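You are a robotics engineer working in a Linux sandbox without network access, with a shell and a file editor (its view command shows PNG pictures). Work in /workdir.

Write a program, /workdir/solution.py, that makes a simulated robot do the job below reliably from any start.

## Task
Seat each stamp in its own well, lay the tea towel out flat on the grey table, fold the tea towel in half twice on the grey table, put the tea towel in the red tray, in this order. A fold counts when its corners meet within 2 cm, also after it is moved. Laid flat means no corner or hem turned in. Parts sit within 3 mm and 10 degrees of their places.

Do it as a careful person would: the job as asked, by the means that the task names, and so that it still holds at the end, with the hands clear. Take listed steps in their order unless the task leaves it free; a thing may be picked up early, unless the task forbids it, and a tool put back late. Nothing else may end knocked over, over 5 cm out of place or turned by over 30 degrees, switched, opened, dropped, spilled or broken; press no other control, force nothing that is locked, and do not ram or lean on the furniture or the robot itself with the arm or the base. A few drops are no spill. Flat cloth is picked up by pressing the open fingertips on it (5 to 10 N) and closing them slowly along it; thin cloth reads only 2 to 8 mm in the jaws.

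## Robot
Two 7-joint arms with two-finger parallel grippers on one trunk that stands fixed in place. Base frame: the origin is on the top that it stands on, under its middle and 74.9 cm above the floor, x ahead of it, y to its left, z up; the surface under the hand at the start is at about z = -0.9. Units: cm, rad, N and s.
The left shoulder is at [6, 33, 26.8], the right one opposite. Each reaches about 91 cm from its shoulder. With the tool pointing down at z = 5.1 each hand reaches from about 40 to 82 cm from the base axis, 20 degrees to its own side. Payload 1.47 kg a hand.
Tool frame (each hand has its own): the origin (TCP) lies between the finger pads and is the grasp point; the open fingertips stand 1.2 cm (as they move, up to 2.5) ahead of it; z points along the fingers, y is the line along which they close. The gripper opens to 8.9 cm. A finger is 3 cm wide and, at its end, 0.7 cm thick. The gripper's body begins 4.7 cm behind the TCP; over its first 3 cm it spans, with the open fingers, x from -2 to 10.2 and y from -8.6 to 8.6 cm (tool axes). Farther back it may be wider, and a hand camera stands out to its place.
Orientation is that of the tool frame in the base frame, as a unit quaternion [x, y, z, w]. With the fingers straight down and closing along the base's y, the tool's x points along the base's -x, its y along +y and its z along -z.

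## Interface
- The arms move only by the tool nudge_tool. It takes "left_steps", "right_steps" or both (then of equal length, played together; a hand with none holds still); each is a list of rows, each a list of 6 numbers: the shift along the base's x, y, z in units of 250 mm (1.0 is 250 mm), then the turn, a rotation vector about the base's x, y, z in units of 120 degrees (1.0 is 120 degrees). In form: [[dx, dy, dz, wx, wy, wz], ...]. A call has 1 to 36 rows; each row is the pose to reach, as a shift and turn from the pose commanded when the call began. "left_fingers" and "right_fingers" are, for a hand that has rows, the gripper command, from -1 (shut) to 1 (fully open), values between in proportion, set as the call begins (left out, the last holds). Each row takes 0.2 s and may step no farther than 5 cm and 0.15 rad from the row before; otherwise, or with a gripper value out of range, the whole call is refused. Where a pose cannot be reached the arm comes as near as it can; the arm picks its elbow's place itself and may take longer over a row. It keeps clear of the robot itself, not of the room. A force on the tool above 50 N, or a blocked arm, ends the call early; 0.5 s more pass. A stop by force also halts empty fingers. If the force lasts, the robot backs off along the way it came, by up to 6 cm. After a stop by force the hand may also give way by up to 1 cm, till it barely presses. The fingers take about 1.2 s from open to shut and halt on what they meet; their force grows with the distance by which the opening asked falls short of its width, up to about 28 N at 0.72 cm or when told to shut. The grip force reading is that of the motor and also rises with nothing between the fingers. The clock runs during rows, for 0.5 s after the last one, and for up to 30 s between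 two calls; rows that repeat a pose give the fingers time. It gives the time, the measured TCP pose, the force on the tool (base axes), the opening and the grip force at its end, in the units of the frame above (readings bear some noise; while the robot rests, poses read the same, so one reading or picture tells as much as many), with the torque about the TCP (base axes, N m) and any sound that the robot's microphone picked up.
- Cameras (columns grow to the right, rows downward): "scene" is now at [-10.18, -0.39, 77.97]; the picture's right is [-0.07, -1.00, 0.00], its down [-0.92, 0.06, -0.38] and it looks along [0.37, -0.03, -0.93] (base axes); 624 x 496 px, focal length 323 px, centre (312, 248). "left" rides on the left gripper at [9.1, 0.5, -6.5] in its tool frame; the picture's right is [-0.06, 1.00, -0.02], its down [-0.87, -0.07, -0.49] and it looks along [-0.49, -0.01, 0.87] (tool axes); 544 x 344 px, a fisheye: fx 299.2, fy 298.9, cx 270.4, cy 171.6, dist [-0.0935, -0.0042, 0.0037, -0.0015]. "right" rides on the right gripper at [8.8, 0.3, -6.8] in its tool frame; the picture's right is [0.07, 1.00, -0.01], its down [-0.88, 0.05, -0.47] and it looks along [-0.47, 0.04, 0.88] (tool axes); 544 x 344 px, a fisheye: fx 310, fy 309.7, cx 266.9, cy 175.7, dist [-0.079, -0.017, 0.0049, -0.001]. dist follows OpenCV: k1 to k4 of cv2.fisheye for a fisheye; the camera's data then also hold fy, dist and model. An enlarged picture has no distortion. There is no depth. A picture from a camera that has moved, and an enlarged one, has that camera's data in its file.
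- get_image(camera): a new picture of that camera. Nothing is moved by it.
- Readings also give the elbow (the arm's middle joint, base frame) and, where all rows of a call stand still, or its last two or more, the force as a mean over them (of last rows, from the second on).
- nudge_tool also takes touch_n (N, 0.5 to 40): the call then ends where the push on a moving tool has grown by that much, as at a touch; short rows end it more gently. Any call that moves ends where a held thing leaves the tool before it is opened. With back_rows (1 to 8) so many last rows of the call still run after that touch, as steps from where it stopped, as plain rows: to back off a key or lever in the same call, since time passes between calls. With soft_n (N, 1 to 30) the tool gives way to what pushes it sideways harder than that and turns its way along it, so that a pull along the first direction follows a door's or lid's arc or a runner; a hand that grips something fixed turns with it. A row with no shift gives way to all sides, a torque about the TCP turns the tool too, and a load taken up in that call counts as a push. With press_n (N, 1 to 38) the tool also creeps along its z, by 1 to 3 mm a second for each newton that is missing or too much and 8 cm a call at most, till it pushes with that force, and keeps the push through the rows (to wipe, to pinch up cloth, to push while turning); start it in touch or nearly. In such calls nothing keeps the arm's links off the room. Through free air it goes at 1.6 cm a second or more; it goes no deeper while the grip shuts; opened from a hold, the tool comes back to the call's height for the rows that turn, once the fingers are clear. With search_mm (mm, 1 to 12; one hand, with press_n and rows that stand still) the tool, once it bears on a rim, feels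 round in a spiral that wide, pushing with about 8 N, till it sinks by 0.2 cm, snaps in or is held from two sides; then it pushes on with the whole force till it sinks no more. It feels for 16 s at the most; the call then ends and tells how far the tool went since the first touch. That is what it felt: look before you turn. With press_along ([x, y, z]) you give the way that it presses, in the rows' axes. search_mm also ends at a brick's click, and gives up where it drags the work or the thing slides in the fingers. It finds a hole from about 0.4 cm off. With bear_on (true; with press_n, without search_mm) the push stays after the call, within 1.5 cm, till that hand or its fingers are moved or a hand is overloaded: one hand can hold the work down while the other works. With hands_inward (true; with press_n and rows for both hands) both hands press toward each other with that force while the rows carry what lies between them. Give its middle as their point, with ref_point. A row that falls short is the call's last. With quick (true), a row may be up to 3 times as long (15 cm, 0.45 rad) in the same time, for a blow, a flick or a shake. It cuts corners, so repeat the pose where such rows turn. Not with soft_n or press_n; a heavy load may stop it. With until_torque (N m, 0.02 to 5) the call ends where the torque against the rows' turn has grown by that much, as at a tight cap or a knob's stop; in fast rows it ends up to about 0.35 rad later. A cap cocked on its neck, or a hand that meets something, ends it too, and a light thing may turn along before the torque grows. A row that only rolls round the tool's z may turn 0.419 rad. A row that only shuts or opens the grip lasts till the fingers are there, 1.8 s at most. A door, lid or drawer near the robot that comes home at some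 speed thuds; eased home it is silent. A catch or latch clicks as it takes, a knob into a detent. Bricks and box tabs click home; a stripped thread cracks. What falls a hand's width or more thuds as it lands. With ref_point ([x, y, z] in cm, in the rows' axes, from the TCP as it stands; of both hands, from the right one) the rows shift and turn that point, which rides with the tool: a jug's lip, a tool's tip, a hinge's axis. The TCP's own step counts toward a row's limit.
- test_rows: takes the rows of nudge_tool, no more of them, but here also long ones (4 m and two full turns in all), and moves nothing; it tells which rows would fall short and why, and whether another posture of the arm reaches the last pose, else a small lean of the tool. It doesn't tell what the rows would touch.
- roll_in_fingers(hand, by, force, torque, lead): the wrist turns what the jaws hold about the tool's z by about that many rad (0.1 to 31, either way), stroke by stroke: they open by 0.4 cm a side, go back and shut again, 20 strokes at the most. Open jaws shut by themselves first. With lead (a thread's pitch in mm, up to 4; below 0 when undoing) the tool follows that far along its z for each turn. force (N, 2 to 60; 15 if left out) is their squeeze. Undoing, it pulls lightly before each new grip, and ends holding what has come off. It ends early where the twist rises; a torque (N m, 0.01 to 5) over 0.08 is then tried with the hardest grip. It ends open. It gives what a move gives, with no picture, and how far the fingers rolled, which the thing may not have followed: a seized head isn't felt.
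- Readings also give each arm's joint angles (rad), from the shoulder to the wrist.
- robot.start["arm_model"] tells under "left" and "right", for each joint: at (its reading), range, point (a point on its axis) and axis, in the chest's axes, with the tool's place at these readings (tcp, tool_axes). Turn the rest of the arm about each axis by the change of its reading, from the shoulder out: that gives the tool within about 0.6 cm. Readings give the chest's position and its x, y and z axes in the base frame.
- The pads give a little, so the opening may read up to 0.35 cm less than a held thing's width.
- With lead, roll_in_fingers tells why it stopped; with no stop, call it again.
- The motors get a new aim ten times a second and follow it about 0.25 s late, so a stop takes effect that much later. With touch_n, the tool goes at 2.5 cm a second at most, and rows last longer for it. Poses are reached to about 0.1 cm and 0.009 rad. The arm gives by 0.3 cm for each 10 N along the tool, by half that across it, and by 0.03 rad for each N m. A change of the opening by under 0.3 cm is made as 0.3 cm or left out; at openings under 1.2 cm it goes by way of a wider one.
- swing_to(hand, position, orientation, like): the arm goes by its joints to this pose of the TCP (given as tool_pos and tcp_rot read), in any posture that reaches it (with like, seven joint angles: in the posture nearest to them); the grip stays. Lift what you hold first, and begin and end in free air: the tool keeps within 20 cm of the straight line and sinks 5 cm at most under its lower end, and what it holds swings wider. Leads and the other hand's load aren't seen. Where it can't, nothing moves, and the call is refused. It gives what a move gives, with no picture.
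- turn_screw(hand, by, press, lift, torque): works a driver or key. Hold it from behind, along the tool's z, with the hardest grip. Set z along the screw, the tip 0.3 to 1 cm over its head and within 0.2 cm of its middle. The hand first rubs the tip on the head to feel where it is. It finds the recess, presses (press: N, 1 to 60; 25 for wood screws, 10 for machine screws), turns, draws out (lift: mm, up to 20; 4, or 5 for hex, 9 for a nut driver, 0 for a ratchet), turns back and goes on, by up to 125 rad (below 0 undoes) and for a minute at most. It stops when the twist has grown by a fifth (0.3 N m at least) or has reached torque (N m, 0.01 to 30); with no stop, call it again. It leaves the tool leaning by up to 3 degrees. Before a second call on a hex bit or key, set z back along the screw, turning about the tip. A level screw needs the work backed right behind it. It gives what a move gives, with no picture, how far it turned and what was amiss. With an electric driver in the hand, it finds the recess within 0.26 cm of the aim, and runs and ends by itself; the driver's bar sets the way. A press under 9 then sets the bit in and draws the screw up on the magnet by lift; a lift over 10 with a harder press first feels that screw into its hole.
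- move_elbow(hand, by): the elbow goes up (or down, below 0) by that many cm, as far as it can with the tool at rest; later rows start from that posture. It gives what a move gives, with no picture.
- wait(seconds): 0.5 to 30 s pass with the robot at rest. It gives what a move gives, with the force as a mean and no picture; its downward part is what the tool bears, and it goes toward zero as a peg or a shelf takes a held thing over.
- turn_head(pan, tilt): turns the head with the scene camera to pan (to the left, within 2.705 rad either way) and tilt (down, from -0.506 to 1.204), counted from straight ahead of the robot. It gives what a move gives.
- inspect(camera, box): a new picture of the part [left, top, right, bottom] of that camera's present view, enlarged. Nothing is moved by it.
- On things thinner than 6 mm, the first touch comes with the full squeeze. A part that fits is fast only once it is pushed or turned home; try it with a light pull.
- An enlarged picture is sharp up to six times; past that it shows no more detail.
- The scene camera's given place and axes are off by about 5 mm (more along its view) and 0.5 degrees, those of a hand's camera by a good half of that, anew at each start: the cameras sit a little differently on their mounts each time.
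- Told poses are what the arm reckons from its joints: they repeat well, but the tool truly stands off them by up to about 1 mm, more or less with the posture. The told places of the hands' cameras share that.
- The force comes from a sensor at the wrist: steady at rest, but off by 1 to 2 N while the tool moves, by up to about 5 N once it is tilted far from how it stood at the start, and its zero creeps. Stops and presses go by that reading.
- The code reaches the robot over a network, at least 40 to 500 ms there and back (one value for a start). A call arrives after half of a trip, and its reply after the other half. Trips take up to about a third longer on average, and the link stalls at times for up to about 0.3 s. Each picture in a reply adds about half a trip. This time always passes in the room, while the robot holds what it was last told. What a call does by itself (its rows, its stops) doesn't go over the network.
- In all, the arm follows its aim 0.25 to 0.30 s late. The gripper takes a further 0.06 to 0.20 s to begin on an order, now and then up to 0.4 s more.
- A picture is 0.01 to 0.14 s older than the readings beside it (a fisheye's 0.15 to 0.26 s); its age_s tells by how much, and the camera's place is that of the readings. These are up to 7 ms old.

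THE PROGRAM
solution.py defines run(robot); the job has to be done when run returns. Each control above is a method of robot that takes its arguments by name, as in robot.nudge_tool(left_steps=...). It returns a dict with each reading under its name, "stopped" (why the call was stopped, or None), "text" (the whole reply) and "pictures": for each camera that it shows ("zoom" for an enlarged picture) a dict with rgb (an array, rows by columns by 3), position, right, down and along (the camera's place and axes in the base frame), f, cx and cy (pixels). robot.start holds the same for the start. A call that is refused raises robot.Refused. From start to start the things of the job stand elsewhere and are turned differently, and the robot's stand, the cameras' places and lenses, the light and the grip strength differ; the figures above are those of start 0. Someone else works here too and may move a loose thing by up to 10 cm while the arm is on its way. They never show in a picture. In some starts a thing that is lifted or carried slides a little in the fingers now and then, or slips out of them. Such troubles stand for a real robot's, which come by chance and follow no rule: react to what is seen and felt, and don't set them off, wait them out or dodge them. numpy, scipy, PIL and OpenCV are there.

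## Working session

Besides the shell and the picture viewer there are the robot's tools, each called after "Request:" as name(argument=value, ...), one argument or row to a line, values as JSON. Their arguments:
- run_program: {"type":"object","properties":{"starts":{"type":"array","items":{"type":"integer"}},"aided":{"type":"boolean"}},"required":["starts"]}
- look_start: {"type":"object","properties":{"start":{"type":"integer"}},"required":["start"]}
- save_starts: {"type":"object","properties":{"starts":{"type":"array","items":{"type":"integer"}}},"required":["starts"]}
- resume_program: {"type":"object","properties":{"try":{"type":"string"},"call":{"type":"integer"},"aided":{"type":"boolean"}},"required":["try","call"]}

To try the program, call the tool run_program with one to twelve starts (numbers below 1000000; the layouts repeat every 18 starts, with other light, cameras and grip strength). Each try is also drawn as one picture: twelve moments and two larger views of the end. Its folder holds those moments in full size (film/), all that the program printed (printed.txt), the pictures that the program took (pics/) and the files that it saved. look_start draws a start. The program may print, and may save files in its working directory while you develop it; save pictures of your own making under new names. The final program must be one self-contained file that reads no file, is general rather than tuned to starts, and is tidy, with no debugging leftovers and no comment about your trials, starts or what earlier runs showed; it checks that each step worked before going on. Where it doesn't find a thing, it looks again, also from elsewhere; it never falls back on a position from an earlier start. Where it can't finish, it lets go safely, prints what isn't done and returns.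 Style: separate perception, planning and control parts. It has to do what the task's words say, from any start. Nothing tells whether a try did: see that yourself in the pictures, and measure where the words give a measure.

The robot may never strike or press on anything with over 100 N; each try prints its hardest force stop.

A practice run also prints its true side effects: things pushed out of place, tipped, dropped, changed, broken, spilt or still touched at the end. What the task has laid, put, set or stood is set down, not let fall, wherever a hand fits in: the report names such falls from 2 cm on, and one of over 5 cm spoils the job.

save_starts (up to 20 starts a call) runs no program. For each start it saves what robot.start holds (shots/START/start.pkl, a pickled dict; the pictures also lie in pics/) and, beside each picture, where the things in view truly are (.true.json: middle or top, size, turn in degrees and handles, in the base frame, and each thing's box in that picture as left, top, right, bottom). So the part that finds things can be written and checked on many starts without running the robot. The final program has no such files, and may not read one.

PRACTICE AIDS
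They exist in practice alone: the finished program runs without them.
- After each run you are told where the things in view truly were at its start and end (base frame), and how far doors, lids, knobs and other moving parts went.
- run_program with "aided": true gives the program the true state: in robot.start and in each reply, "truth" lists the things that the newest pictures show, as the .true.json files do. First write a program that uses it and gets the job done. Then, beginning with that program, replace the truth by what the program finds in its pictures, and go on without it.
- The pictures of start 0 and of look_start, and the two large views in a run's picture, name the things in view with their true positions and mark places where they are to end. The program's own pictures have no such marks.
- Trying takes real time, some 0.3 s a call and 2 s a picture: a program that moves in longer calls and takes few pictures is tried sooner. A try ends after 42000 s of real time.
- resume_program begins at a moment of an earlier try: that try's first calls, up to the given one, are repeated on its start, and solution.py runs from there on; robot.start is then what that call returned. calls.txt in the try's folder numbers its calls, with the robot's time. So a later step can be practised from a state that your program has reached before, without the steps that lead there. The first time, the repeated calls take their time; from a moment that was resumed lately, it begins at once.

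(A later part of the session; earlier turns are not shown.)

```bash
cd /workdir && cat src/d_towel.py && cat src/c_stamps.py
```

```text
# ======================================================================================
# Perception: the towel
# ======================================================================================

TOWEL_LENGTH, TOWEL_WIDTH = 43.0, 31.0
HEM = 1.6             # from a short edge to the nearer of its two stripes


def towel_mask(plan, allowed, tray, convex):
    """The cream cloth with its coloured print, told from the grey by tint and brightness."""
    walls = tray_mask(plan) | (tray.depth(plan.xy) > -2) & (plan.red > 0.3)
    red_glow = plan.grown(walls, 6) | (tray.depth(plan.xy) > -6)
    allowed = allowed & plan.seen & ~plan.grown(walls, 0.45)
    cream = plan.opened(allowed & (plan.yellow > 0.04) & (plan.yellow < 0.25) & (np.abs(plan.red) < 0.1), 0.4)
    tint = np.hypot(np.where(plan.yellow > 0, plan.yellow, 0.4 * plan.yellow), 0.6 * plan.red)
    marks = (plan.light > 110) & (plan.grown(allowed, -0.5) & (tint > 0.2) | plan.grown(allowed, -1.5) & cream & ~red_glow)
    printed = allowed & printed_area(plan, marks, convex)
    bright = np.log(plan.rgb.mean(-1) + 4)
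    table, white = even_patches(plan, allowed & (tint < 0.045), bright, printed)
    bare = plan.closed(allowed & (tint < 0.025) & ~white, plan.cell) & ~plan.grown(cream | printed, 2.5)

    def spread(image):
        small = cv2.resize(image.astype(np.float32), None, fx=plan.cell, fy=plan.cell, interpolation=cv2.INTER_AREA)
        return cv2.GaussianBlur(small, (0, 0), 5)

    usual = bright[bare].mean() if bare.any() else bright.max()
    ground = cv2.resize((spread(bright * bare) + 1e-4 * usual) / (spread(bare) + 1e-4), bright.shape[::-1])
    score = tint / 0.045 + np.clip((bright - ground - 0.04) / 0.12, -0.3, 0.75) + 0.5 * (white | plan.glare & ~table)
    score[printed & plan.glare] = 2
    fingers = bright < ground - 1.0
    mask = plan.closed(plan.opened(allowed & ~fingers & (score > 1 + 0.45 * red_glow), plan.cell), 0.25)
    return ndi.binary_fill_holes(largest(mask & plan.grown(plan.opened(mask, 0.45), 0.4), printed))


def printed_area(plan, marks, convex):
    """Where the towel must be even if glare hides it: between its figures, and a hem's width beside its stripes."""
    red = marks & (plan.red > 0.25)
    slope = np.gradient(plan.blurred(red, 0.15))
    twice = (slope[0] + 1j * slope[1]) ** 2
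    grain = (plan.blurred(twice.real, 0.7) + 1j * plan.blurred(twice.imag, 0.7)) / (plan.blurred(abs(twice), 0.7) + 1e-9)
    stripes = red & (abs(grain) > 0.6) & ~plan.grown(plan.opened(red, 0.5), 0.5)
    stripes &= np.any(plan.parts(plan.grown(stripes, 0.6), 9), 0)
    cloth = marks.copy()
    for by in np.linspace(-HEM, HEM, 9):
        cells = np.argwhere(stripes) + np.int32(np.rint(by / plan.cell * direction(np.angle(grain[stripes]) / 2)))
        cloth[tuple(np.clip(cells, 0, np.array(cloth.shape) - 1).T)] = True
    cloth &= largest(plan.grown(cloth, 2.5), cloth)
    return hull(cloth) if convex else plan.closed(cloth, 4)


def even_patches(plan, pale, bright, printed):
    """Of the even patches without tint: the table, and those where strong light has bleached the cloth."""
    even = pale & (ndi.gaussian_gradient_magnitude(bright, 0.15 / plan.cell) < 0.1 * plan.cell)
    labels = ndi.label(even)[0]

    def areas(mask):
        return np.bincount(labels.ravel(), mask.ravel())[labels] * plan.cell ** 2

    table = even & (areas(~plan.grown(printed, 3)) > 5)
    return plan.grown(table, 0.3), plan.grown(even & ~table & (areas(bright < np.log(215)) < 0.1 * areas(even)), 0.3)


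class Corner(namedtuple("Corner", "tip short long score")):
    """A point of the towel's outline, the ways along its two hems, and how true a corner it is."""

    @property
    def true(self):
        return self.score > 0.75

    @property
    def outward(self):
        return -unit(self.short + self.long)

    @property
    def hand(self):
        """The hand on whose side it lies once its long hem is the one nearest to the robot."""
        return "left" if cross(self.short, self.long) < 0 else "right"

    def suited_to(self, hand):
        """The same tip, with its hems taken so that it lies on that hand's side."""
        return self if self.hand == hand else Corner(self.tip, self.long, self.short, 0.0)


def stripe_score(plan, tip, short, long):
    """Likeness (up to 1) to the two red stripes that run beside a short hem."""
    depth, along = np.arange(0.4, 4.9, 0.1), np.arange(0.4, 2.5, 0.3)[:, None]
    red = np.clip(plan.sample(plan.red, tip + short * along[..., None] + long * depth[:, None]), 0, 0.6)
    red, best = red - red.mean(), 0.0
    for first in np.arange(1.35, 3.0, 0.1):
        for scale in (0.85, 1.0):
            for slope in (-0.2, -0.1, 0.0, 0.1, 0.2):
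                x = (depth - first - slope * (along - 0.8)) / scale
                model = np.exp(-(x / 0.27) ** 2) + np.exp(-((x - 1.17) / 0.27) ** 2)
                best = max(best, (model * red).mean() / model.std() / (red.std() + 0.01))
    return best


def find_corners(plan, outline):
    ahead, behind = np.roll(outline, -30, 0) - outline, np.roll(outline, 30, 0) - outline
    angle = np.arctan2(cross(ahead, behind), (ahead * behind).sum(1)) % (2 * np.pi)
    angle = ndi.uniform_filter1d(angle, 11, mode="wrap")
    corners = []
    for i in np.flatnonzero((angle == ndi.minimum_filter1d(angle, 41, mode="wrap")) & (angle < 2.35)):
        tip, hems = outline[i], []
        for way in (1, -1):
            points = outline[(i + way * np.arange(11, 42)) % len(outline)]
            middle = points.mean(0)
            along = np.linalg.svd(points - middle)[2][0]
            hems.append((middle, along * np.sign(along @ (middle - tip))))
        sharp = meeting(*hems, tip)
        tip = sharp if norm(sharp - tip) < 2 else tip
        either = [Corner(tip, a, b, stripe_score(plan, tip, a, b)) for (_, a), (_, b) in (hems, hems[::-1])]
        corners.append(max(either, key=lambda c: c.score))
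    return corners


def seen_again(corner, plan, outline):
    """The corner as a closer picture shows it, or None if the towel is no longer there."""
    near = [seen for seen in find_corners(plan, outline)
            if norm(seen.tip - corner.tip) < 3.5 and seen.outward @ corner.outward > 0.6]
    if near:
        seen = max(near, key=lambda seen: seen.score - 0.1 * norm(seen.tip - corner.tip))
        return seen.suited_to(corner.hand)._replace(score=corner.score)
    nearest = outline[norm(outline - corner.tip).argmin()]
    return corner._replace(tip=nearest) if norm(nearest - corner.tip) < 2.5 else None


class Sheet(namedtuple("Sheet", "corners gaps dent")):
    """The towel lying flat or folded.

    corners are where its straightened edges meet: far left, near left, near right, far right.
    gaps tell how far the cloth stays short of each, dent how far an edge stays behind its line.
    """

    def point(self, ahead, left):
        """The point at those fractions (-1 to 1) of the way from the middle to the edges."""
        weights = [(1 + ahead * a) * (1 + left * b) / 4 for a, b in ((1, 1), (-1, 1), (-1, -1), (1, -1))]
        return weights @ self.corners

    @property
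    def sides(self):
        """The lengths of the left, near, right and far edge."""
        return norm(self.corners - np.roll(self.corners, -1, 0))

    @property
    def yaw(self):
        """The heading at right angles to the far edge."""
        return heading(self.corners[0] - self.corners[3]) - np.pi / 2

    def rolled(self, quarters):
        """The same sheet, with another edge counted as the far one."""
        return Sheet(np.roll(self.corners, quarters, 0), np.roll(self.gaps, quarters), self.dent)

    def inside(self, corner, by=2.2):
        """The point so far inside both edges at that corner."""
        here = self.corners[corner]
        return here + (by + 0.5 * self.gaps[corner]) * unit(self.corners[[corner - 1, corner - 3]] - here).sum(0)

    @property
    def lacking(self):
        """By how much each edge is shorter than that of the flat towel."""
        return np.tile((TOWEL_WIDTH, TOWEL_LENGTH), 2) - self.sides

    @property
    def size(self):
        return self.sides.reshape(2, 2).mean(0)

    @property
    def skew(self):
        """By how much the diagonal from the far left corner is the longer one."""
        return norm(self.corners[0] - self.corners[2]) - norm(self.corners[1] - self.corners[3])


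def fit_sheet(outline):
    corners = Box.around(outline).corners()
    for _ in range(2):
        marks = [norm(outline - corner).argmin() for corner in corners]
        lines, dent = [], 0.0
        for first, last in zip(marks, np.roll(marks, -1)):
            points = outline[(first + np.int32(np.linspace(0.1, 0.9, 100) * ((last - first) % len(outline)))) % len(outline)]
            along, middle = cv2.fitLine(points.astype(np.float32), cv2.DIST_HUBER, 0.3, 0.01, 0.001).reshape(2, 2)
            lines.append((middle, along))
            dent = max(dent, cross(along * np.sign(along @ (points[-1] - points[0])), points - middle).max())
        corners = np.array([meeting(lines[i - 1], lines[i], corners[i]) for i in range(4)])
    return Sheet(corners, norm(outline - corners[:, None]).min(1), dent)


def print_row_shows(plan, sheet):
    """Whether the row of figures beside the near long hem is in view all along; a hem that is turned back hides it."""
    row = np.linspace(sheet.inside(1, 4.3), sheet.inside(2, 4.3), 300)
    return plan.sample(np.hypot(plan.yellow - 0.12, plan.red) > 0.2, row).reshape(3, -1).mean(1).min() > 0.1


def stripes_at(plan, sheet, corner, neighbour):
    """How clearly (up to 1) the stripes run from that corner beside the edge that leads to its neighbour."""
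    tip = sheet.corners[corner]
    short, long = unit(sheet.corners[[neighbour, neighbour - 2]] - tip)
    return max(stripe_score(plan, tip + 1.5 * short + behind * long, short, long) for behind in (-0.3, 0.8))


def stripes_show(plan, sheet):
    """Whether the top layer's stripes run beside the near edge at the near left corner."""
    return stripes_at(plan, sheet, 1, 2) > 0.7


def corner_near(outline, expected, normals):
    """The corner between the edges that face those two ways, or None if there is none near expected."""
    places = (outline - expected) @ normals.T
    corner = max(places[norm(places) < 4.5], key=np.sum, default=np.zeros(2)).copy()
    for axis in (0, 1, 0, 1):
        edge = (np.abs(places[:, 1 - axis] - corner[1 - axis] + 1.5) < 0.8) & (np.abs(places[:, axis] - corner[axis]) < 2.2)
        if edge.sum() < 4:
            return None
        corner[axis] = np.percentile(places[edge, axis], 60)
    return expected + corner @ normals if norm(corner) < 4 else None


def meeting(one, other, otherwise):
    """Where two lines, each a point and a direction, cross if they do so clearly."""
    (p, u), (q, v) = one, other
    return p + u * cross(q - p, v) / cross(u, v) if abs(cross(u, v)) > 0.3 else otherwise


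# ======================================================================================
# Perception: stamps and wells
# ======================================================================================

class Shape:
    """The outline of a well of the usual size, about the axis of its stamp's knob."""

    def __init__(self, name, polygon, symmetry, colour):
        self.name, self.period, self.colour = name, 2 * np.pi / symmetry, np.array(colour)
        self.perimeter = norm(polygon - np.roll(polygon, 1, 0)).sum()
        self.area = abs(cross(polygon, np.roll(polygon, 1, 0)).sum()) / 2
        inside = cv2.fillPoly(np.zeros((801, 801), np.uint8), [np.int32(polygon[:, ::-1] * 1600 + 6400)], 1, shift=4)
        field = ndi.distance_transform_edt(1 - inside) - ndi.distance_transform_edt(inside) + inside
        self._field = ndi.gaussian_filter(field / 100, 1.5)

    def distance(self, points):
        """How far the points lie outside the outline."""
        return ndi.map_coordinates(self._field, np.moveaxis(points * 100 + 400, -1, 0), order=1, mode="nearest")


def regular(radii):
    return direction(np.arange(len(radii)) * 2 * np.pi / len(radii)) * np.array(radii)[:, None]


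HALF_HEART = np.array([[1.94, 0], [0.11, 1.65], [-0.71, 1.96], [-1.43, 1.66], [-1.77, 0.97], [-1.59, 0.37], [-1.24, 0]])
SHAPES = (
    Shape("round", regular([1.8] * 48), 48, (0.36, 0.8)),
    Shape("triangle", regular([2.32] * 3), 3, (0.15, -0.33)),
    Shape("star", regular([2.11, 1.17] * 5), 5, (0.66, 0.1)),
    Shape("heart", np.vstack([HALF_HEART, HALF_HEART[-2:0:-1] * (1, -1)]), 1, (0.07, 0.35)),
    Shape("hexagon", regular([2.024] * 6), 6, (-0.27, -0.48)),
    Shape("square", regular([2.213] * 4), 4, (-0.46, -0.24)),
)
WOOD = np.array([0.46, 0.22])
OTHER_COLOURS = [WOOD, (0.62, 0.36), (0.26, 0.2), (0.0, 0.0)]
PLAY = 0.07           # a stamp's outline lies this far inside that of its well
BASE_HEIGHT = 1.25    # from a stamp's foot to its coloured face
KNOB_HEIGHT = 2.55    # from there to its top
WELL_DEPTH = 0.72
HOLDER_SIZE = np.array([11.7, 17.1])

Sighting = namedtuple("Sighting", "camera points")
Toppled = namedtuple("Toppled", "score knob yaw")


class Face(namedtuple("Face", "centre yaw lean scale support")):
    """Where a well's mouth or a stamp's coloured face is, and the share of its outline that was seen."""

    @property
    def axes(self):
        return tool_axes(self.yaw, self.lean) * (1, -1, -1)

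    @property
    def up(self):
        return self.axes[:, 2]

    def meet(self, camera, points):
        """Where the lines of sight through the points meet the face's plane."""
        sight, up = points - camera, self.up
        return camera + sight * ((self.centre - camera) @ up / (sight @ up))[..., None]

    def misses(self, shape, sighting, play):
        own = (self.meet(*sighting) - self.centre) @ self.axes[:, :2]
        return (shape.distance(own / self.scale) + play) * self.scale


def match_face(shape, sighting, scale, play, reach):
    """A first guess at the level face whose outline passes through most of the points."""
    points = sighting.points[::1 + len(sighting.points) // 90]
    middle = np.array(cv2.minEnclosingCircle(points[:, :2].astype(np.float32))[0])
    ticks = np.arange(-reach, reach + 0.01, 0.1)
    centres = middle + np.stack(np.meshgrid(ticks, ticks), -1).reshape(-1, 2)
    yaws = np.arange(0, shape.period, 0.09)
    misses = np.array([shape.distance(turned(points[:, :2] - centres[:, None], -yaw) / scale) + play for yaw in yaws])
    scores = (np.exp(-(misses / 0.1) ** 2) - 0.5 * (misses > 0.2)).sum(-1)
    i, j = np.unravel_index(scores.argmax(), scores.shape)
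    return Face(at(centres[j], points[0, 2]), yaws[i], np.zeros(2), scale, 0.0)


def fit_face(shape, sightings, guess, play, height=0.001, lean=0.001, scale=0.001):
    """Refine a guess on outlines seen from one or more places; the last three are its uncertainties."""
    def face(v):
        return Face(guess.centre + v[:3], guess.yaw + v[3], guess.lean + v[4:6], guess.scale + v[6], 0.0)

    def misses(v):
        return np.concatenate([face(v).misses(shape, sighting, play) for sighting in sightings])

    def residuals(v, tolerance):
        m = misses(v)
        return np.r_[m / np.hypot(1, m / tolerance) / 0.06, v / (9, 9, height, 0.3, lean, lean, scale)]

    values = np.zeros(7)
    for tolerance in (0.12, 0.04):
        values = least_squares(residuals, values, args=(tolerance,), method="lm", max_nfev=400, xtol=1e-5).x
    seen = (np.abs(misses(values)) < 0.035).sum() * 0.05 / len(sightings)
    return face(values)._replace(support=seen / shape.perimeter / guess.scale)


def find_holder(plan, allowed):
    """The outline of the wooden holder, or None."""
    warm = allowed & plan.seen & (plan.yellow > 0.15) & (plan.red > 0.09) & (plan.red < 0.37)
    wood = largest(plan.opened(plan.closed(warm, 0.3), 0.3))
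    wood = largest(plan.opened(ndi.binary_fill_holes(plan.closed(wood, 1.6)), 3.5))
    return Box.around(plan.xy[wood]) if plan.area(wood) > 80 else None


def board_under(holder):
    """The board is nearly as grey as the table, but its cleats keep the holder at its near end."""
    return Box(holder.centre + 7.3 * direction(holder.yaw), np.array([33.0, 21.4]), holder.yaw)


def find_wells(plan, holder=None):
    """The empty wells that are in full view, by shape: in the holder's top if that is known, else level."""
    warm = plan.shown & (plan.yellow + plan.red > 0.2)
    top = ndi.maximum_filter(plan.blurred(plan.light * warm, 0.3), int(4.5 / plan.cell))
    wood = plan.grown(warm & (plan.light > 0.6 * top), -0.1)
    level = plan.blurred(plan.light * wood, 0.5) / (plan.blurred(wood, 0.5) + 1e-9)
    dark = plan.shown & (warm | ~plan.seen) & ((plan.light < 0.74 * level) | ~plan.grown(wood, 0.5))
    wells = {}
    for part in plan.parts(plan.opened(dark, 0.06), 5, 15):
        sighting = Sighting(plan.view.position, at(plan.outline(part, 0.05), plan.z))
        fits = []
        for shape in SHAPES:
            scale = np.sqrt(plan.area(part) / shape.area)
            if 0.85 < scale < 1.15:
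                guess = match_face(shape, sighting, scale, plan.cell / 2, 0.2)
                fits.append((np.abs(guess.misses(shape, sighting, plan.cell / 2)).mean(), shape, guess))
        if fits:
            _, shape, guess = min(fits, key=lambda fit: fit[0])
            if holder:
                guess = guess._replace(centre=holder.meet(sighting.camera, guess.centre), lean=holder.lean)
            well = fit_face(shape, [sighting], guess, plan.cell / 2, scale=0.1)
            if well.support > 0.7 and np.abs(well.misses(shape, sighting, plan.cell / 2)).mean() < 0.05:
                wells[shape] = well
    return wells


def colour_classes(plan):
    """For each cell the index of the nearest colour: those of the stamps first, then wood and the rest."""
    colours = [shape.colour for shape in SHAPES] + OTHER_COLOURS
    nearest = np.argmin([np.hypot(plan.yellow - yellow, plan.red - red) for yellow, red in colours], 0)
    return np.where(plan.seen, nearest, -1)


def bare_wood(plan):
    return plan.opened(plan.seen & (plan.yellow > 0.22) & (plan.red > 0.05) & (plan.red < 0.42), 0.3)


def clear_of_towel(plan, allowed):
    """The towel's print has the stamps' colours, but cream around it."""
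    cream = plan.opened(allowed & plan.seen & (plan.yellow > 0.05) & (plan.yellow < 0.22) & (np.abs(plan.red) < 0.08), 0.25)
    cloth = plan.opened(ndi.binary_fill_holes(plan.closed(cream, 3.0)), 1.5)
    return allowed & ~plan.grown(cloth, 1.5)


def clear_of_stamps(plan, allowed, stamps):
    return np.all([allowed] + [norm(plan.xy - plan.view.slide(face.centre, plan.z)[:2]) > 2.5 for face in stamps.values()], 0)


def find_stamps(plan, allowed, scale, known):
    """The known stamps, and those of the others that stand upright in a wide view."""
    classes, likely = colour_classes(plan), allowed & (plan.blurred(bare_wood(plan), 1.0) > 0.03)
    stamps = dict(known)
    for shape in (shape for shape in SHAPES if shape not in known):
        strength = plan.opened(classes == SHAPES.index(shape), 0.15) * unlike_wood(plan, shape) ** 2
        strength = (plan.blurred(strength, 1.1) - plan.blurred(strength, 2.5)) * clear_of_stamps(plan, likely, stamps)
        for _ in range(6):
            if strength.max() < 0.0015 or shape in stamps:
                break
            place = plan.xy[np.unravel_index(strength.argmax(), strength.shape)]
            strength[norm(plan.xy - place) < 3] = 0
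            sighting = sight_stamp(Plan(plan.view, at(place, plan.z), 3.5, 0.04, plan.grey, False), shape)
            if sighting:
                face = fit_face(shape, [sighting], match_face(shape, sighting, scale, PLAY, 0.8), PLAY, lean=0.1, scale=0.03)
                if face.support > 0.28 and np.mean(face.misses(shape, sighting, PLAY) > 0.4) < 0.3:
                    stamps[shape] = face
    return stamps


def find_toppled(plan, allowed):
    """On grey ground a stamp on its side shows as a wooden T. Gives its knob's end and heading, or None."""
    ticks = np.arange(-int(3.8 / plan.cell), int(3.8 / plan.cell) + 1) * plan.cell
    around = np.stack(np.meshgrid(ticks, ticks, indexing="ij"), -1)
    wood, yaws, scores = np.float32(allowed & bare_wood(plan)), np.arange(0, 2 * np.pi, 0.13), []
    for yaw in yaws:
        along, across = np.moveaxis(turned(around, -yaw), -1, 0)
        inside = (along > -2.7) & (along < 0.6) & (np.abs(across) < np.where(along < -1.4, 1.7, 0.8))
        scores.append(cv2.filter2D(wood, -1, (inside - 0.5) * (norm(around) < 3.8)) * plan.cell ** 2)
    i, *cell = np.unravel_index(np.argmax(scores), np.shape(scores))
    return Toppled(np.max(scores), plan.xy[tuple(cell)] + 0.7 * direction(yaws[i]), yaws[i]) if np.max(scores) > 1.7 else None


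def find_rubber(plans, stamps):
    """The same on wood, from views all round: the farther behind it a camera is, the more of its red rubber it sees."""
    areas, middles = [], []
    for plan in plans:
        red = clear_of_stamps(plan, clear_of_towel(plan, plan.seen), stamps) & (plan.red > 0.42)
        cells = plan.xy[largest(plan.opened(red, 0.08))]
        areas.append(len(cells) * plan.cell ** 2)
        middles.append(cells.sum(0) / max(len(cells), 1))
    if sum(areas) < 1.5:
        return None
    rubber, weights = np.average(middles, 0, np.square(areas)), np.sqrt(np.add(areas, 0.2))
    slopes = np.array([(at(rubber, plan.z) - plan.view.position) / (plan.view.position[2] - plan.z) for plan in plans])
    yaw = heading(np.linalg.lstsq(slopes * weights[:, None], areas * weights, rcond=None)[0])
    return Toppled(sum(areas), rubber + 3.5 * direction(yaw), yaw)


def unlike_wood(plan, shape):
    return (np.dstack([plan.yellow, plan.red]) - WOOD) @ unit(shape.colour - WOOD)


def sight_stamp(plan, shape):
    """The outline of what is seen of the stamp's coloured face, or None."""
    rough = plan.opened(colour_classes(plan) == SHAPES.index(shape), 0.08)
    if plan.area(rough) < 0.6:
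        return None
    purity, colours = unlike_wood(plan, shape), plan.blurred(np.dstack([plan.yellow, plan.red]), 0.015)
    own = np.median(colours[rough & (purity >= np.sort(purity[rough])[-int(1.5 / plan.cell ** 2):][0])], 0)
    backdrop = np.percentile(colours[plan.seen], 65, axis=0)
    mask = plan.seen & ((colours - backdrop) @ unit(own - backdrop) > 0.4 * norm(own - backdrop))
    mask &= np.any([norm(colours - gloss * own) < (0.09 + 0.11 * norm(own)) * gloss ** 2 for gloss in (1.0, 0.85, 0.72)], 0)
    parts = plan.parts(plan.opened(plan.closed(mask, 0.03), 0.05), 0.25)
    if not parts:
        return None
    return Sighting(plan.view.position, at(np.vstack([plan.outline(part, 0.05) for part in parts]), plan.z))


def locate_stamp(shape, sightings, scale):
    """The stamp's face, with its height and lean, from two or more sightings that agree; else None."""
    if len(sightings) < 2 or None in sightings:
        return None
    guesses = [match_face(shape, sighting, scale, PLAY, 0.6) for sighting in sightings]
    levels = [fit_face(shape, sightings, guess, PLAY, height=0.5, scale=0.01) for guess in guesses]
    level = max(levels, key=lambda fit: fit.support)
    starts = [level] + [level._replace(lean=0.2 * direction(way * np.pi / 2)) for way in range(4)]
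    leant = [fit_face(shape, sightings, start, PLAY, height=0.5, lean=0.3, scale=0.01) for start in starts]
    face = max(leant, key=lambda fit: fit.support)
    if norm(face.lean) < 0.1 or face.support < 1.12 * level.support:
        face = level
    agreeing = sum(np.mean(np.abs(face.misses(shape, sighting, PLAY)) < 0.05) > 0.25 for sighting in sightings)
    return face if agreeing > 1 else None


def sits_in_well(face, holder):
    """Within the holder's outline a stamp can be level and this low only in a well."""
    ahead, aside, height = (face.centre - holder.centre) @ holder.axes / holder.scale
    return abs(ahead) < 5 and abs(aside) < 8 and abs(height - BASE_HEIGHT + WELL_DEPTH + 0.1) < 0.35 and norm(face.lean) < 0.15


def calibrate(sightings):
    """From wells seen in several views of one camera: its error on its mount, and where the wells are."""
    shapes = [shape for shape in SHAPES if sum(shape in wells for _, wells in sightings) > 1]
    marks = [(view, shapes.index(shape), view.project(well.centre))
             for view, wells in sightings for shape, well in wells.items() if shape in shapes]

    def residuals(v):
        places = v[6:].reshape(-1, 3)
        misses = [(view.corrected(v[:6]).project(places[i]) - pixel) / view.focal / 0.0015 for view, i, pixel in marks]
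        return np.r_[np.ravel(misses), v[:3] / 0.25, v[3:6] / 0.005]

    start = [np.mean([wells[shape].centre for _, wells in sightings if shape in wells], 0) for shape in shapes]
    fit = least_squares(residuals, np.r_[np.zeros(6), np.ravel(start)])
    return fit.x[:6], dict(zip(shapes, fit.x[6:].reshape(-1, 3))), np.sqrt(np.mean(fit.fun ** 2))


def holder_face(places, sightings, error):
    """The holder's top, through the mouths of its wells."""
    points = np.array(list(places.values()))
    spread = points - points.mean(0)
    slope = np.linalg.solve(spread[:, :2].T @ spread[:, :2] + np.eye(2), spread[:, :2].T @ spread[:, 2])
    scales = [well.scale * (view.corrected(error).position - places[shape])[2] / (view.position - well.centre)[2]
              for view, wells in sightings for shape, well in wells.items() if shape in places]
    return Face(points.mean(0), 0.0, slope, np.median(scales), 1.0)
```

```bash
cd /workdir && cat dev/b.sh dev/ed.py && cat dev/full.py && cat dev/fake.py && cat dev/e31.py && cat dev/e23.py dev/e26.py
```

```text
cd /workdir; cat src/*.py dev/dbg.py "$@" > solution.py && python3 dev/names.py solution.py; date
def sub(f,*pairs):
    s=open(f).read()
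    for a,b in zip(pairs[::2],pairs[1::2]):
        assert s.count(a)==1,(s.count(a),a)
        s=s.replace(a,b)
    open(f,'w').write(s)
def between(f,a,b,new):
    s=open(f).read(); assert s.count(a)==1,(s.count(a),a)
    i=s.index(a); j=s.index(b,i+1) if b else len(s)
    open(f,'w').write(s[:i]+new+s[j:])
# ---- logs for whole runs
def _sb(self, *a):
    Exception.__init__(self, *a); log("SETBACK", *a, [f.name for f in traceback.extract_stack()[-5:-1] if f.name != "g"])
Setback.__init__ = _sb
def wrap_log(cls, name, after=None, before=None):
    f = getattr(cls, name)
    def g(self, *a, **k):
        _S["tag"] = name
        if before: before(self, *a)
        r = f(self, *a, **k)
        if after: after(self, r, *a)
        return r
    setattr(cls, name, g)
def aided(): return bool(_S["truth"])
def spread(s, tag):
    if not aided(): return log(tag)
    s.arms.call("get_image", camera="scene"); t = thing("tea towel"); C = np.array(t["own_corners"])
    log(tag, "d03 d12 d01 d32", [float(norm(C[i] - C[j]).round(1)) for i, j in ((0, 3), (1, 2), (0, 1), (3, 2))], "all", norm(C - C[:, None]).max().round(1), t["lies_open"], "C", C.tolist(), "yaw", round(s.bench.table.yaw, 3), "z", round(s.bench.z, 2))
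def jaws(s, hands, tag, reach=8, ahead=2.0):
    _S["tag"] = tag
    if aided():
        for h in hands: s.cameras.look(h, s.arms.position(h) + ahead * s.arms.axes(h)[:, 2], reach)
def hands_log(s, hands): return [(h[0], (s.arms.position(h) + TIP * s.arms.axes(h)[:, 2]).round(2).tolist(), s.arms.opening(h), s.arms.squeeze(h)) for h in hands]
wrap_log(Bench, "get_to_know", lambda s, r: log("TABLE", round(s.z, 2), s.table))
wrap_log(Stamps, "_pick", lambda s, r, shape, *a: log("PICK", shape.name, s._held_face(r).centre, s.arms.opening("right")))
wrap_log(Stamps, "_seat", lambda s, r, hold, well, *a: log("SEAT", r, s._held_face(hold).centre - well.centre))
def save_state(b):
    with open("state.pkl", "wb") as f: pickle.dump((tuple(b.table), tuple(b.board), b.z, b.cameras.errors, b.cameras.greys), f)
wrap_log(Stamps, "run", lambda s, r: log("STAMPS DONE"))
wrap_log(Stamps, "_measure_holder", lambda s, r: save_state(s.bench))
wrap_log(Towel, "look", lambda s, r, *a: log("LOOK", round(cv2.contourArea(r[0].astype(np.float32))), [(c.tip.round(1).tolist(), round(float(c.score), 2), c.hand[0]) for c in r[1] if c.score > 0.5]))
wrap_log(Towel, "measure", lambda s, r: log("SHEET", r.corners.astype(float).round(1).tolist(), "sides", r.sides, "skew", round(r.skew, 2), "gaps", r.gaps, "dent", round(r.dent, 2)))
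wrap_log(Towel, "pinch", lambda s, r, hands: log("PINCH", r, hands_log(s, hands)))
wrap_log(Spreading, "_stretch", lambda s, r, *a: log("SPAN", round(r, 1)))
wrap_log(Spreading, "_iron", lambda s, r, sheet, c: log("BRUSH", c))
wrap_log(Spreading, "run", lambda s, r, *a: spread(s, "FLAT"))
wrap_log(Tray, "find", lambda s, r: log("TRAY", r.centre, r.size, round(np.degrees(r.yaw), 1), s.load and (s.load.centre - r.centre, s.load.size)))
wrap_log(Tray, "put_back", lambda s, r: spread(s, "HOME"))
wrap_log(Folding, "_scoop", lambda s, r, *a: (log("SCOOP", hands_log(s, HANDS)), spread(s, "scooped"), _S.get("pics") and jaws(s, HANDS, "scooped")), lambda s, sc: log("LEAN", round(sc.lean, 2)))
def seen_log(s, r, stage, expected, end):
    yaw = s.bench.table.yaw
    if len(r) < 2: log("HOVER failed", end, list(r))
    C = np.array(thing("tea towel")["own_corners"])[:, :2] if aided() else np.zeros((0, 2))
    log("SEEN", end, [(turned(r[h] - expected[h], -yaw).round(1).tolist(), [turned(c - r[h], -yaw).round(1).tolist() for c in C if norm(c - r[h]) < 5]) for h in r])
wrap_log(Folding, "_corners_seen", seen_log)
wrap_log(Folding, "_release", lambda s, r, *a: (spread(s, "released"), jaws(s, HANDS, "released", 8, 7)), lambda s, *a: (log("FEET", hands_log(s, HANDS)), spread(s, "placed"), jaws(s, HANDS, "placed")))
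if hasattr(Folding, "_lay_lip"): wrap_log(Folding, "_lay_lip", lambda s, r, *a: spread(s, "laid"))
wrap_log(Folding, "first_fold", lambda s, r, *a: spread(s, "FOLD1"))
wrap_log(Folding, "second_fold", lambda s, r, *a: spread(s, "FOLD2"))
wrap_log(Folding, "_check_load", None, lambda s: spread(s, "LOADED"))
_run0 = run
def run(robot):
    try: _run0(robot); log("END")
    except Exception as e: log("END", repr(e), traceback.format_exc()[-700:])
"""kinematic stand-in for the robot, started from a logged moment"""
import sys; sys.path.insert(0,'dev')
from lib import *
import vw
MODEL=eval(re.search(r'r\["arm_model"\] = (\{.*\})',open('dev/dbg.py').read()).group(1))
def moves(d):
    M=[]
    with open(d+'/moves.pkl','rb') as f:
        while True:
            try: M.append(pickle.load(f))
            except EOFError: return M
class Fake:
    class Refused(Exception): pass
    def __init__(s,readings):
        s.start=dict(readings,arm_model=MODEL,stopped=None); s.start['chest position']=[0,0,26.8]; s.r=dict(s.start); s.L={h:Linkage(MODEL[h],[0,0,26.8]) for h in HANDS}; s.trace=[]
    def put(s,h,q,e,p,m): s.r=dict(s.r,**{h+'_joint angles':q,h+'_elbow':e,h+'_tool_pos':p,h+'_tcp_rot':Rotation.from_matrix(m).as_quat()})
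    def nudge_tool(s,**k):
        for h in HANDS:
            if h+'_steps' in k:
                p,m=np.array(s.r[h+'_tool_pos']),Rotation.from_quat(s.r[h+'_tcp_rot']).as_matrix()
                rows=[(p+25*np.array(r[:3]),Rotation.from_rotvec(np.radians(120)*np.array(r[3:])).as_matrix()@m) for r in k[h+'_steps']]
                Q,E=s.L[h].follow(np.array(s.r[h+'_joint angles']),rows); s.put(h,Q[-1],E[-1],*rows[-1])
                s.trace+=[(h,q,e,r[0],norm(s.L[h]._pose(q)[0]-r[0])) for q,e,r in zip(Q,E,rows)]
                if h+'_fingers' in k: s.r[h+'_grip_width']=max(0.25,(k[h+'_fingers']+1)*4.45)
                s.r[h+'_wrist_force']=[0,0,k.get('press_n',0)]
        return s.r
    def swing_to(s,hand,position,orientation,like):
        s.put(hand,np.array(like),s.L[hand]._pose(np.array(like))[3],position,Rotation.from_quat(orientation).as_matrix()); return s.r
    def report(s,wall):
        out=[]
        for h in HANDS:
            T=[t for t in s.trace if t[0]==h]
            if T:
                Q=np.array([t[1] for t in T]); out.append(f"{h[0]} wall {wall.distance(np.array([t[2] for t in T])).min():.1f} q4 {Q[:,3].min():.2f}..{Q[:,3].max():.2f} q6 {Q[:,5].min():.2f} q7 {abs(Q[:,6]).max():.2f} err {max(t[4] for t in T):.1f}")
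        s.trace=[]; return ' | '.join(out)
def bench_at(run,start,n):
    d=vw.dirs(run,str(start))[0]; t,bo,z,errors,greys=pickle.load(open(d+'/state.pkl','rb'))
    b=Bench.__new__(Bench); b.arms=Arms(Fake([m for m in moves(d) if m['n']<=n][-1]['after'])); b.cameras=None; b.table,b.board,b.z=Box(*t),Box(*bo),z; b.arms.wall=b.table.edge(-1)
    b.arms.gripping={h for h in HANDS if b.arms.opening(h)<1.2}
    return b
def log_n(run,start,pat): return [int(re.match(r'\[(\d+)',l).group(1)) for l in open(vw.dirs(run,str(start))[0]+'/log.txt') if pat in l]
# resumed just before the loading scoop: watch it
def run(robot):
    try:
        j = Job(robot); b = j.bench; arms = b.arms
        t, bo, b.z, b.cameras.errors, b.cameras.greys = pickle.loads(STATE); b.table, b.board = Box(*t), Box(*bo); b.arms.wall = b.table.edge(-1)
        f = Folding(b, j.tray); yaw = b.table.yaw; edge = b.table.edge(1)
        def finger(h, which):
            u = arms.axes(h)[:, 1]; return f._tips(h) + which * arms.opening(h) / 2 * u * np.sign(u[0])
        def rel(p): return [round(float(-edge.distance(p)), 1), round(float(p[2] - b.z), 1)]
        def show(tag, pics=True):
            _S["tag"] = tag
            if pics: b.cameras.look("right", f._tips("right"), 4.5)
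            else: arms.call("get_image", camera="scene")
            C = np.array(thing("tea towel")["own_corners"])
            print(tag, "near", rel(finger("right", -1)), "far", rel(finger("right", 1)), "C", [rel(c) for c in C], [round(float(arms.force(h)[2])) for h in HANDS], [arms.opening(h) for h in HANDS])
        lean = np.arcsin(abs(arms.axes("right")[2, 1])); scoop = QUARTERED.scoop._replace(lean=lean)
        def V0():
            f.press_on(HANDS, 5)
            for width in (arms.opening("right"), 4.3, 3.5, 2.85, 2.2, 1.25):
                inside = 0.1 + width / 2 * np.sin(scoop.lean) ** 2
                arms.move({hand: arms.shifted(hand, at((inside - edge.distance(f._tips(hand))) * edge.normal, 0)) for hand in HANDS}, 0.4, width, press_n=5)
                show(f"w{width}")
        def plain(widths):
            f.press_on(HANDS, 5)
            for width in widths:
                inside = 0.1 + width / 2 * np.sin(scoop.lean) ** 2
                arms.move({hand: arms.shifted(hand, at((inside - edge.distance(f._tips(hand))) * edge.normal, 0)) for hand in HANDS}, 0.4, width, press_n=5)
                if width < 2.3 and (width > 2.1 or width < 1.3): show(f"w{width}", False)
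        def V1(): plain((arms.opening("right"), 3.5, 2.2, 1.25))
        def V2(): plain((arms.opening("right"), 4.2, 3.8, 3.4, 3.0, 2.6, 2.2, 1.7, 1.25))
        def stop(width, lean, inside, force=5):
            poses = {}
            for h in HANDS:
                near = finger(h, -1); near = at(edge.foot(near[:2], inside), near[2])
                poses[h] = scoop.pose(h, near + width / 2 * at(np.cos(lean) * direction(yaw), -np.sin(lean)), yaw, lean, width)
            arms.move(poses, 0.4, width, press_n=force)
            if width < 2.3 and (width > 2.1 or width < 1.3): show(f"w{width}", False)
        def V3():
            f.press_on(HANDS, 5)
            for a in ((5.0, lean, 0.6), (3.4, lean, 0.6), (2.2, lean, 0.6), (1.25, lean, 0.6)): stop(*a)
        def V4():
            f.press_on(HANDS, 5)
            for a in ((5.0, lean, 0.6), (3.6, lean, 0.6), (3.4, 0.08, 0.6), (2.2, 0.15, 0.6), (1.25, 0.3, 0.6)): stop(*a)
        def wig(width, inside, twists):
            poses = {}
            for h in HANDS:
                near = finger(h, -1); near = at(edge.foot(near[:2], inside), near[2])
                poses[h] = [scoop.pose(h, near + width / 2 * at(np.cos(lean) * direction(yaw + a * SIDE[h]), -np.sin(lean)), yaw + a * SIDE[h], lean, width) for a in twists]
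            arms.move(poses, 0.6, width, press_n=6)
            if width in (3.0, 2.2, 1.25): show(f"w{width}", False)
        def V6(twists=(0.1, -0.1, 0.0)):
            f.press_on(HANDS, 5); wig(5.0, 0.6, [0])
            for w in (3.8, 3.4, 3.0, 2.6, 2.2, 1.7, 1.25): wig(w, 0.6, twists)
        def V7(): V6([0.0])
        def V5():
            f.press_on(HANDS, 5)
            for width, gap in ((6.0, 0.9), (4.4, 0.4), (3.3, 0.3), (2.2, 0.25), (1.25, 0.1)):
                inside = width / 2 * np.cos(lean) - gap - 0.65
                arms.move({hand: arms.shifted(hand, at((inside - edge.distance(f._tips(hand))) * edge.normal, 0)) for hand in HANDS}, 0.4, width, press_n=5)
                if width < 5: show(f"w{width}", False); print([arms.force(h) for h in HANDS])
        for name in FIRST.split(): locals()[name]()
        f.shut_and_lift(HANDS); show("shut")
    except Exception as e: print("END", repr(e), traceback.format_exc()[-500:])
# whole job, fewer rounds
_sr = Spreading.run
def _sr2(self, handled):
    _S["rounds"] = _S.get("rounds", 0) + 1
    if _S["rounds"] > 6: raise RuntimeError("enough")
    return _sr(self, handled)
Spreading.run = _sr2
# whole job, with one forced restart after a fold or after loading
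_sr = Spreading.run
def _sr2(self, handled):
    _S["rounds"] = _S.get("rounds", 0) + 1
    if _S["rounds"] > 7: raise RuntimeError("enough")
    log("ROUND", _S["rounds"])
    return _sr(self, handled)
Spreading.run = _sr2
def _force(name):
    f = getattr(Folding, name)
    def g(self, sheet):
        r = f(self, sheet)
        key = round(self.arms.robot.start["pictures"]["left"]["f"] + self.arms.robot.start["pictures"]["right"]["cx"], 1)
        if MODES.get(key, "put_in_tray") == name and not _S.get("forced"):
            _S["forced"] = True
            raise Setback("forced")
        return r
    setattr(Folding, name, g)
for _n in ("first_fold", "second_fold", "put_in_tray"): _force(_n)
```

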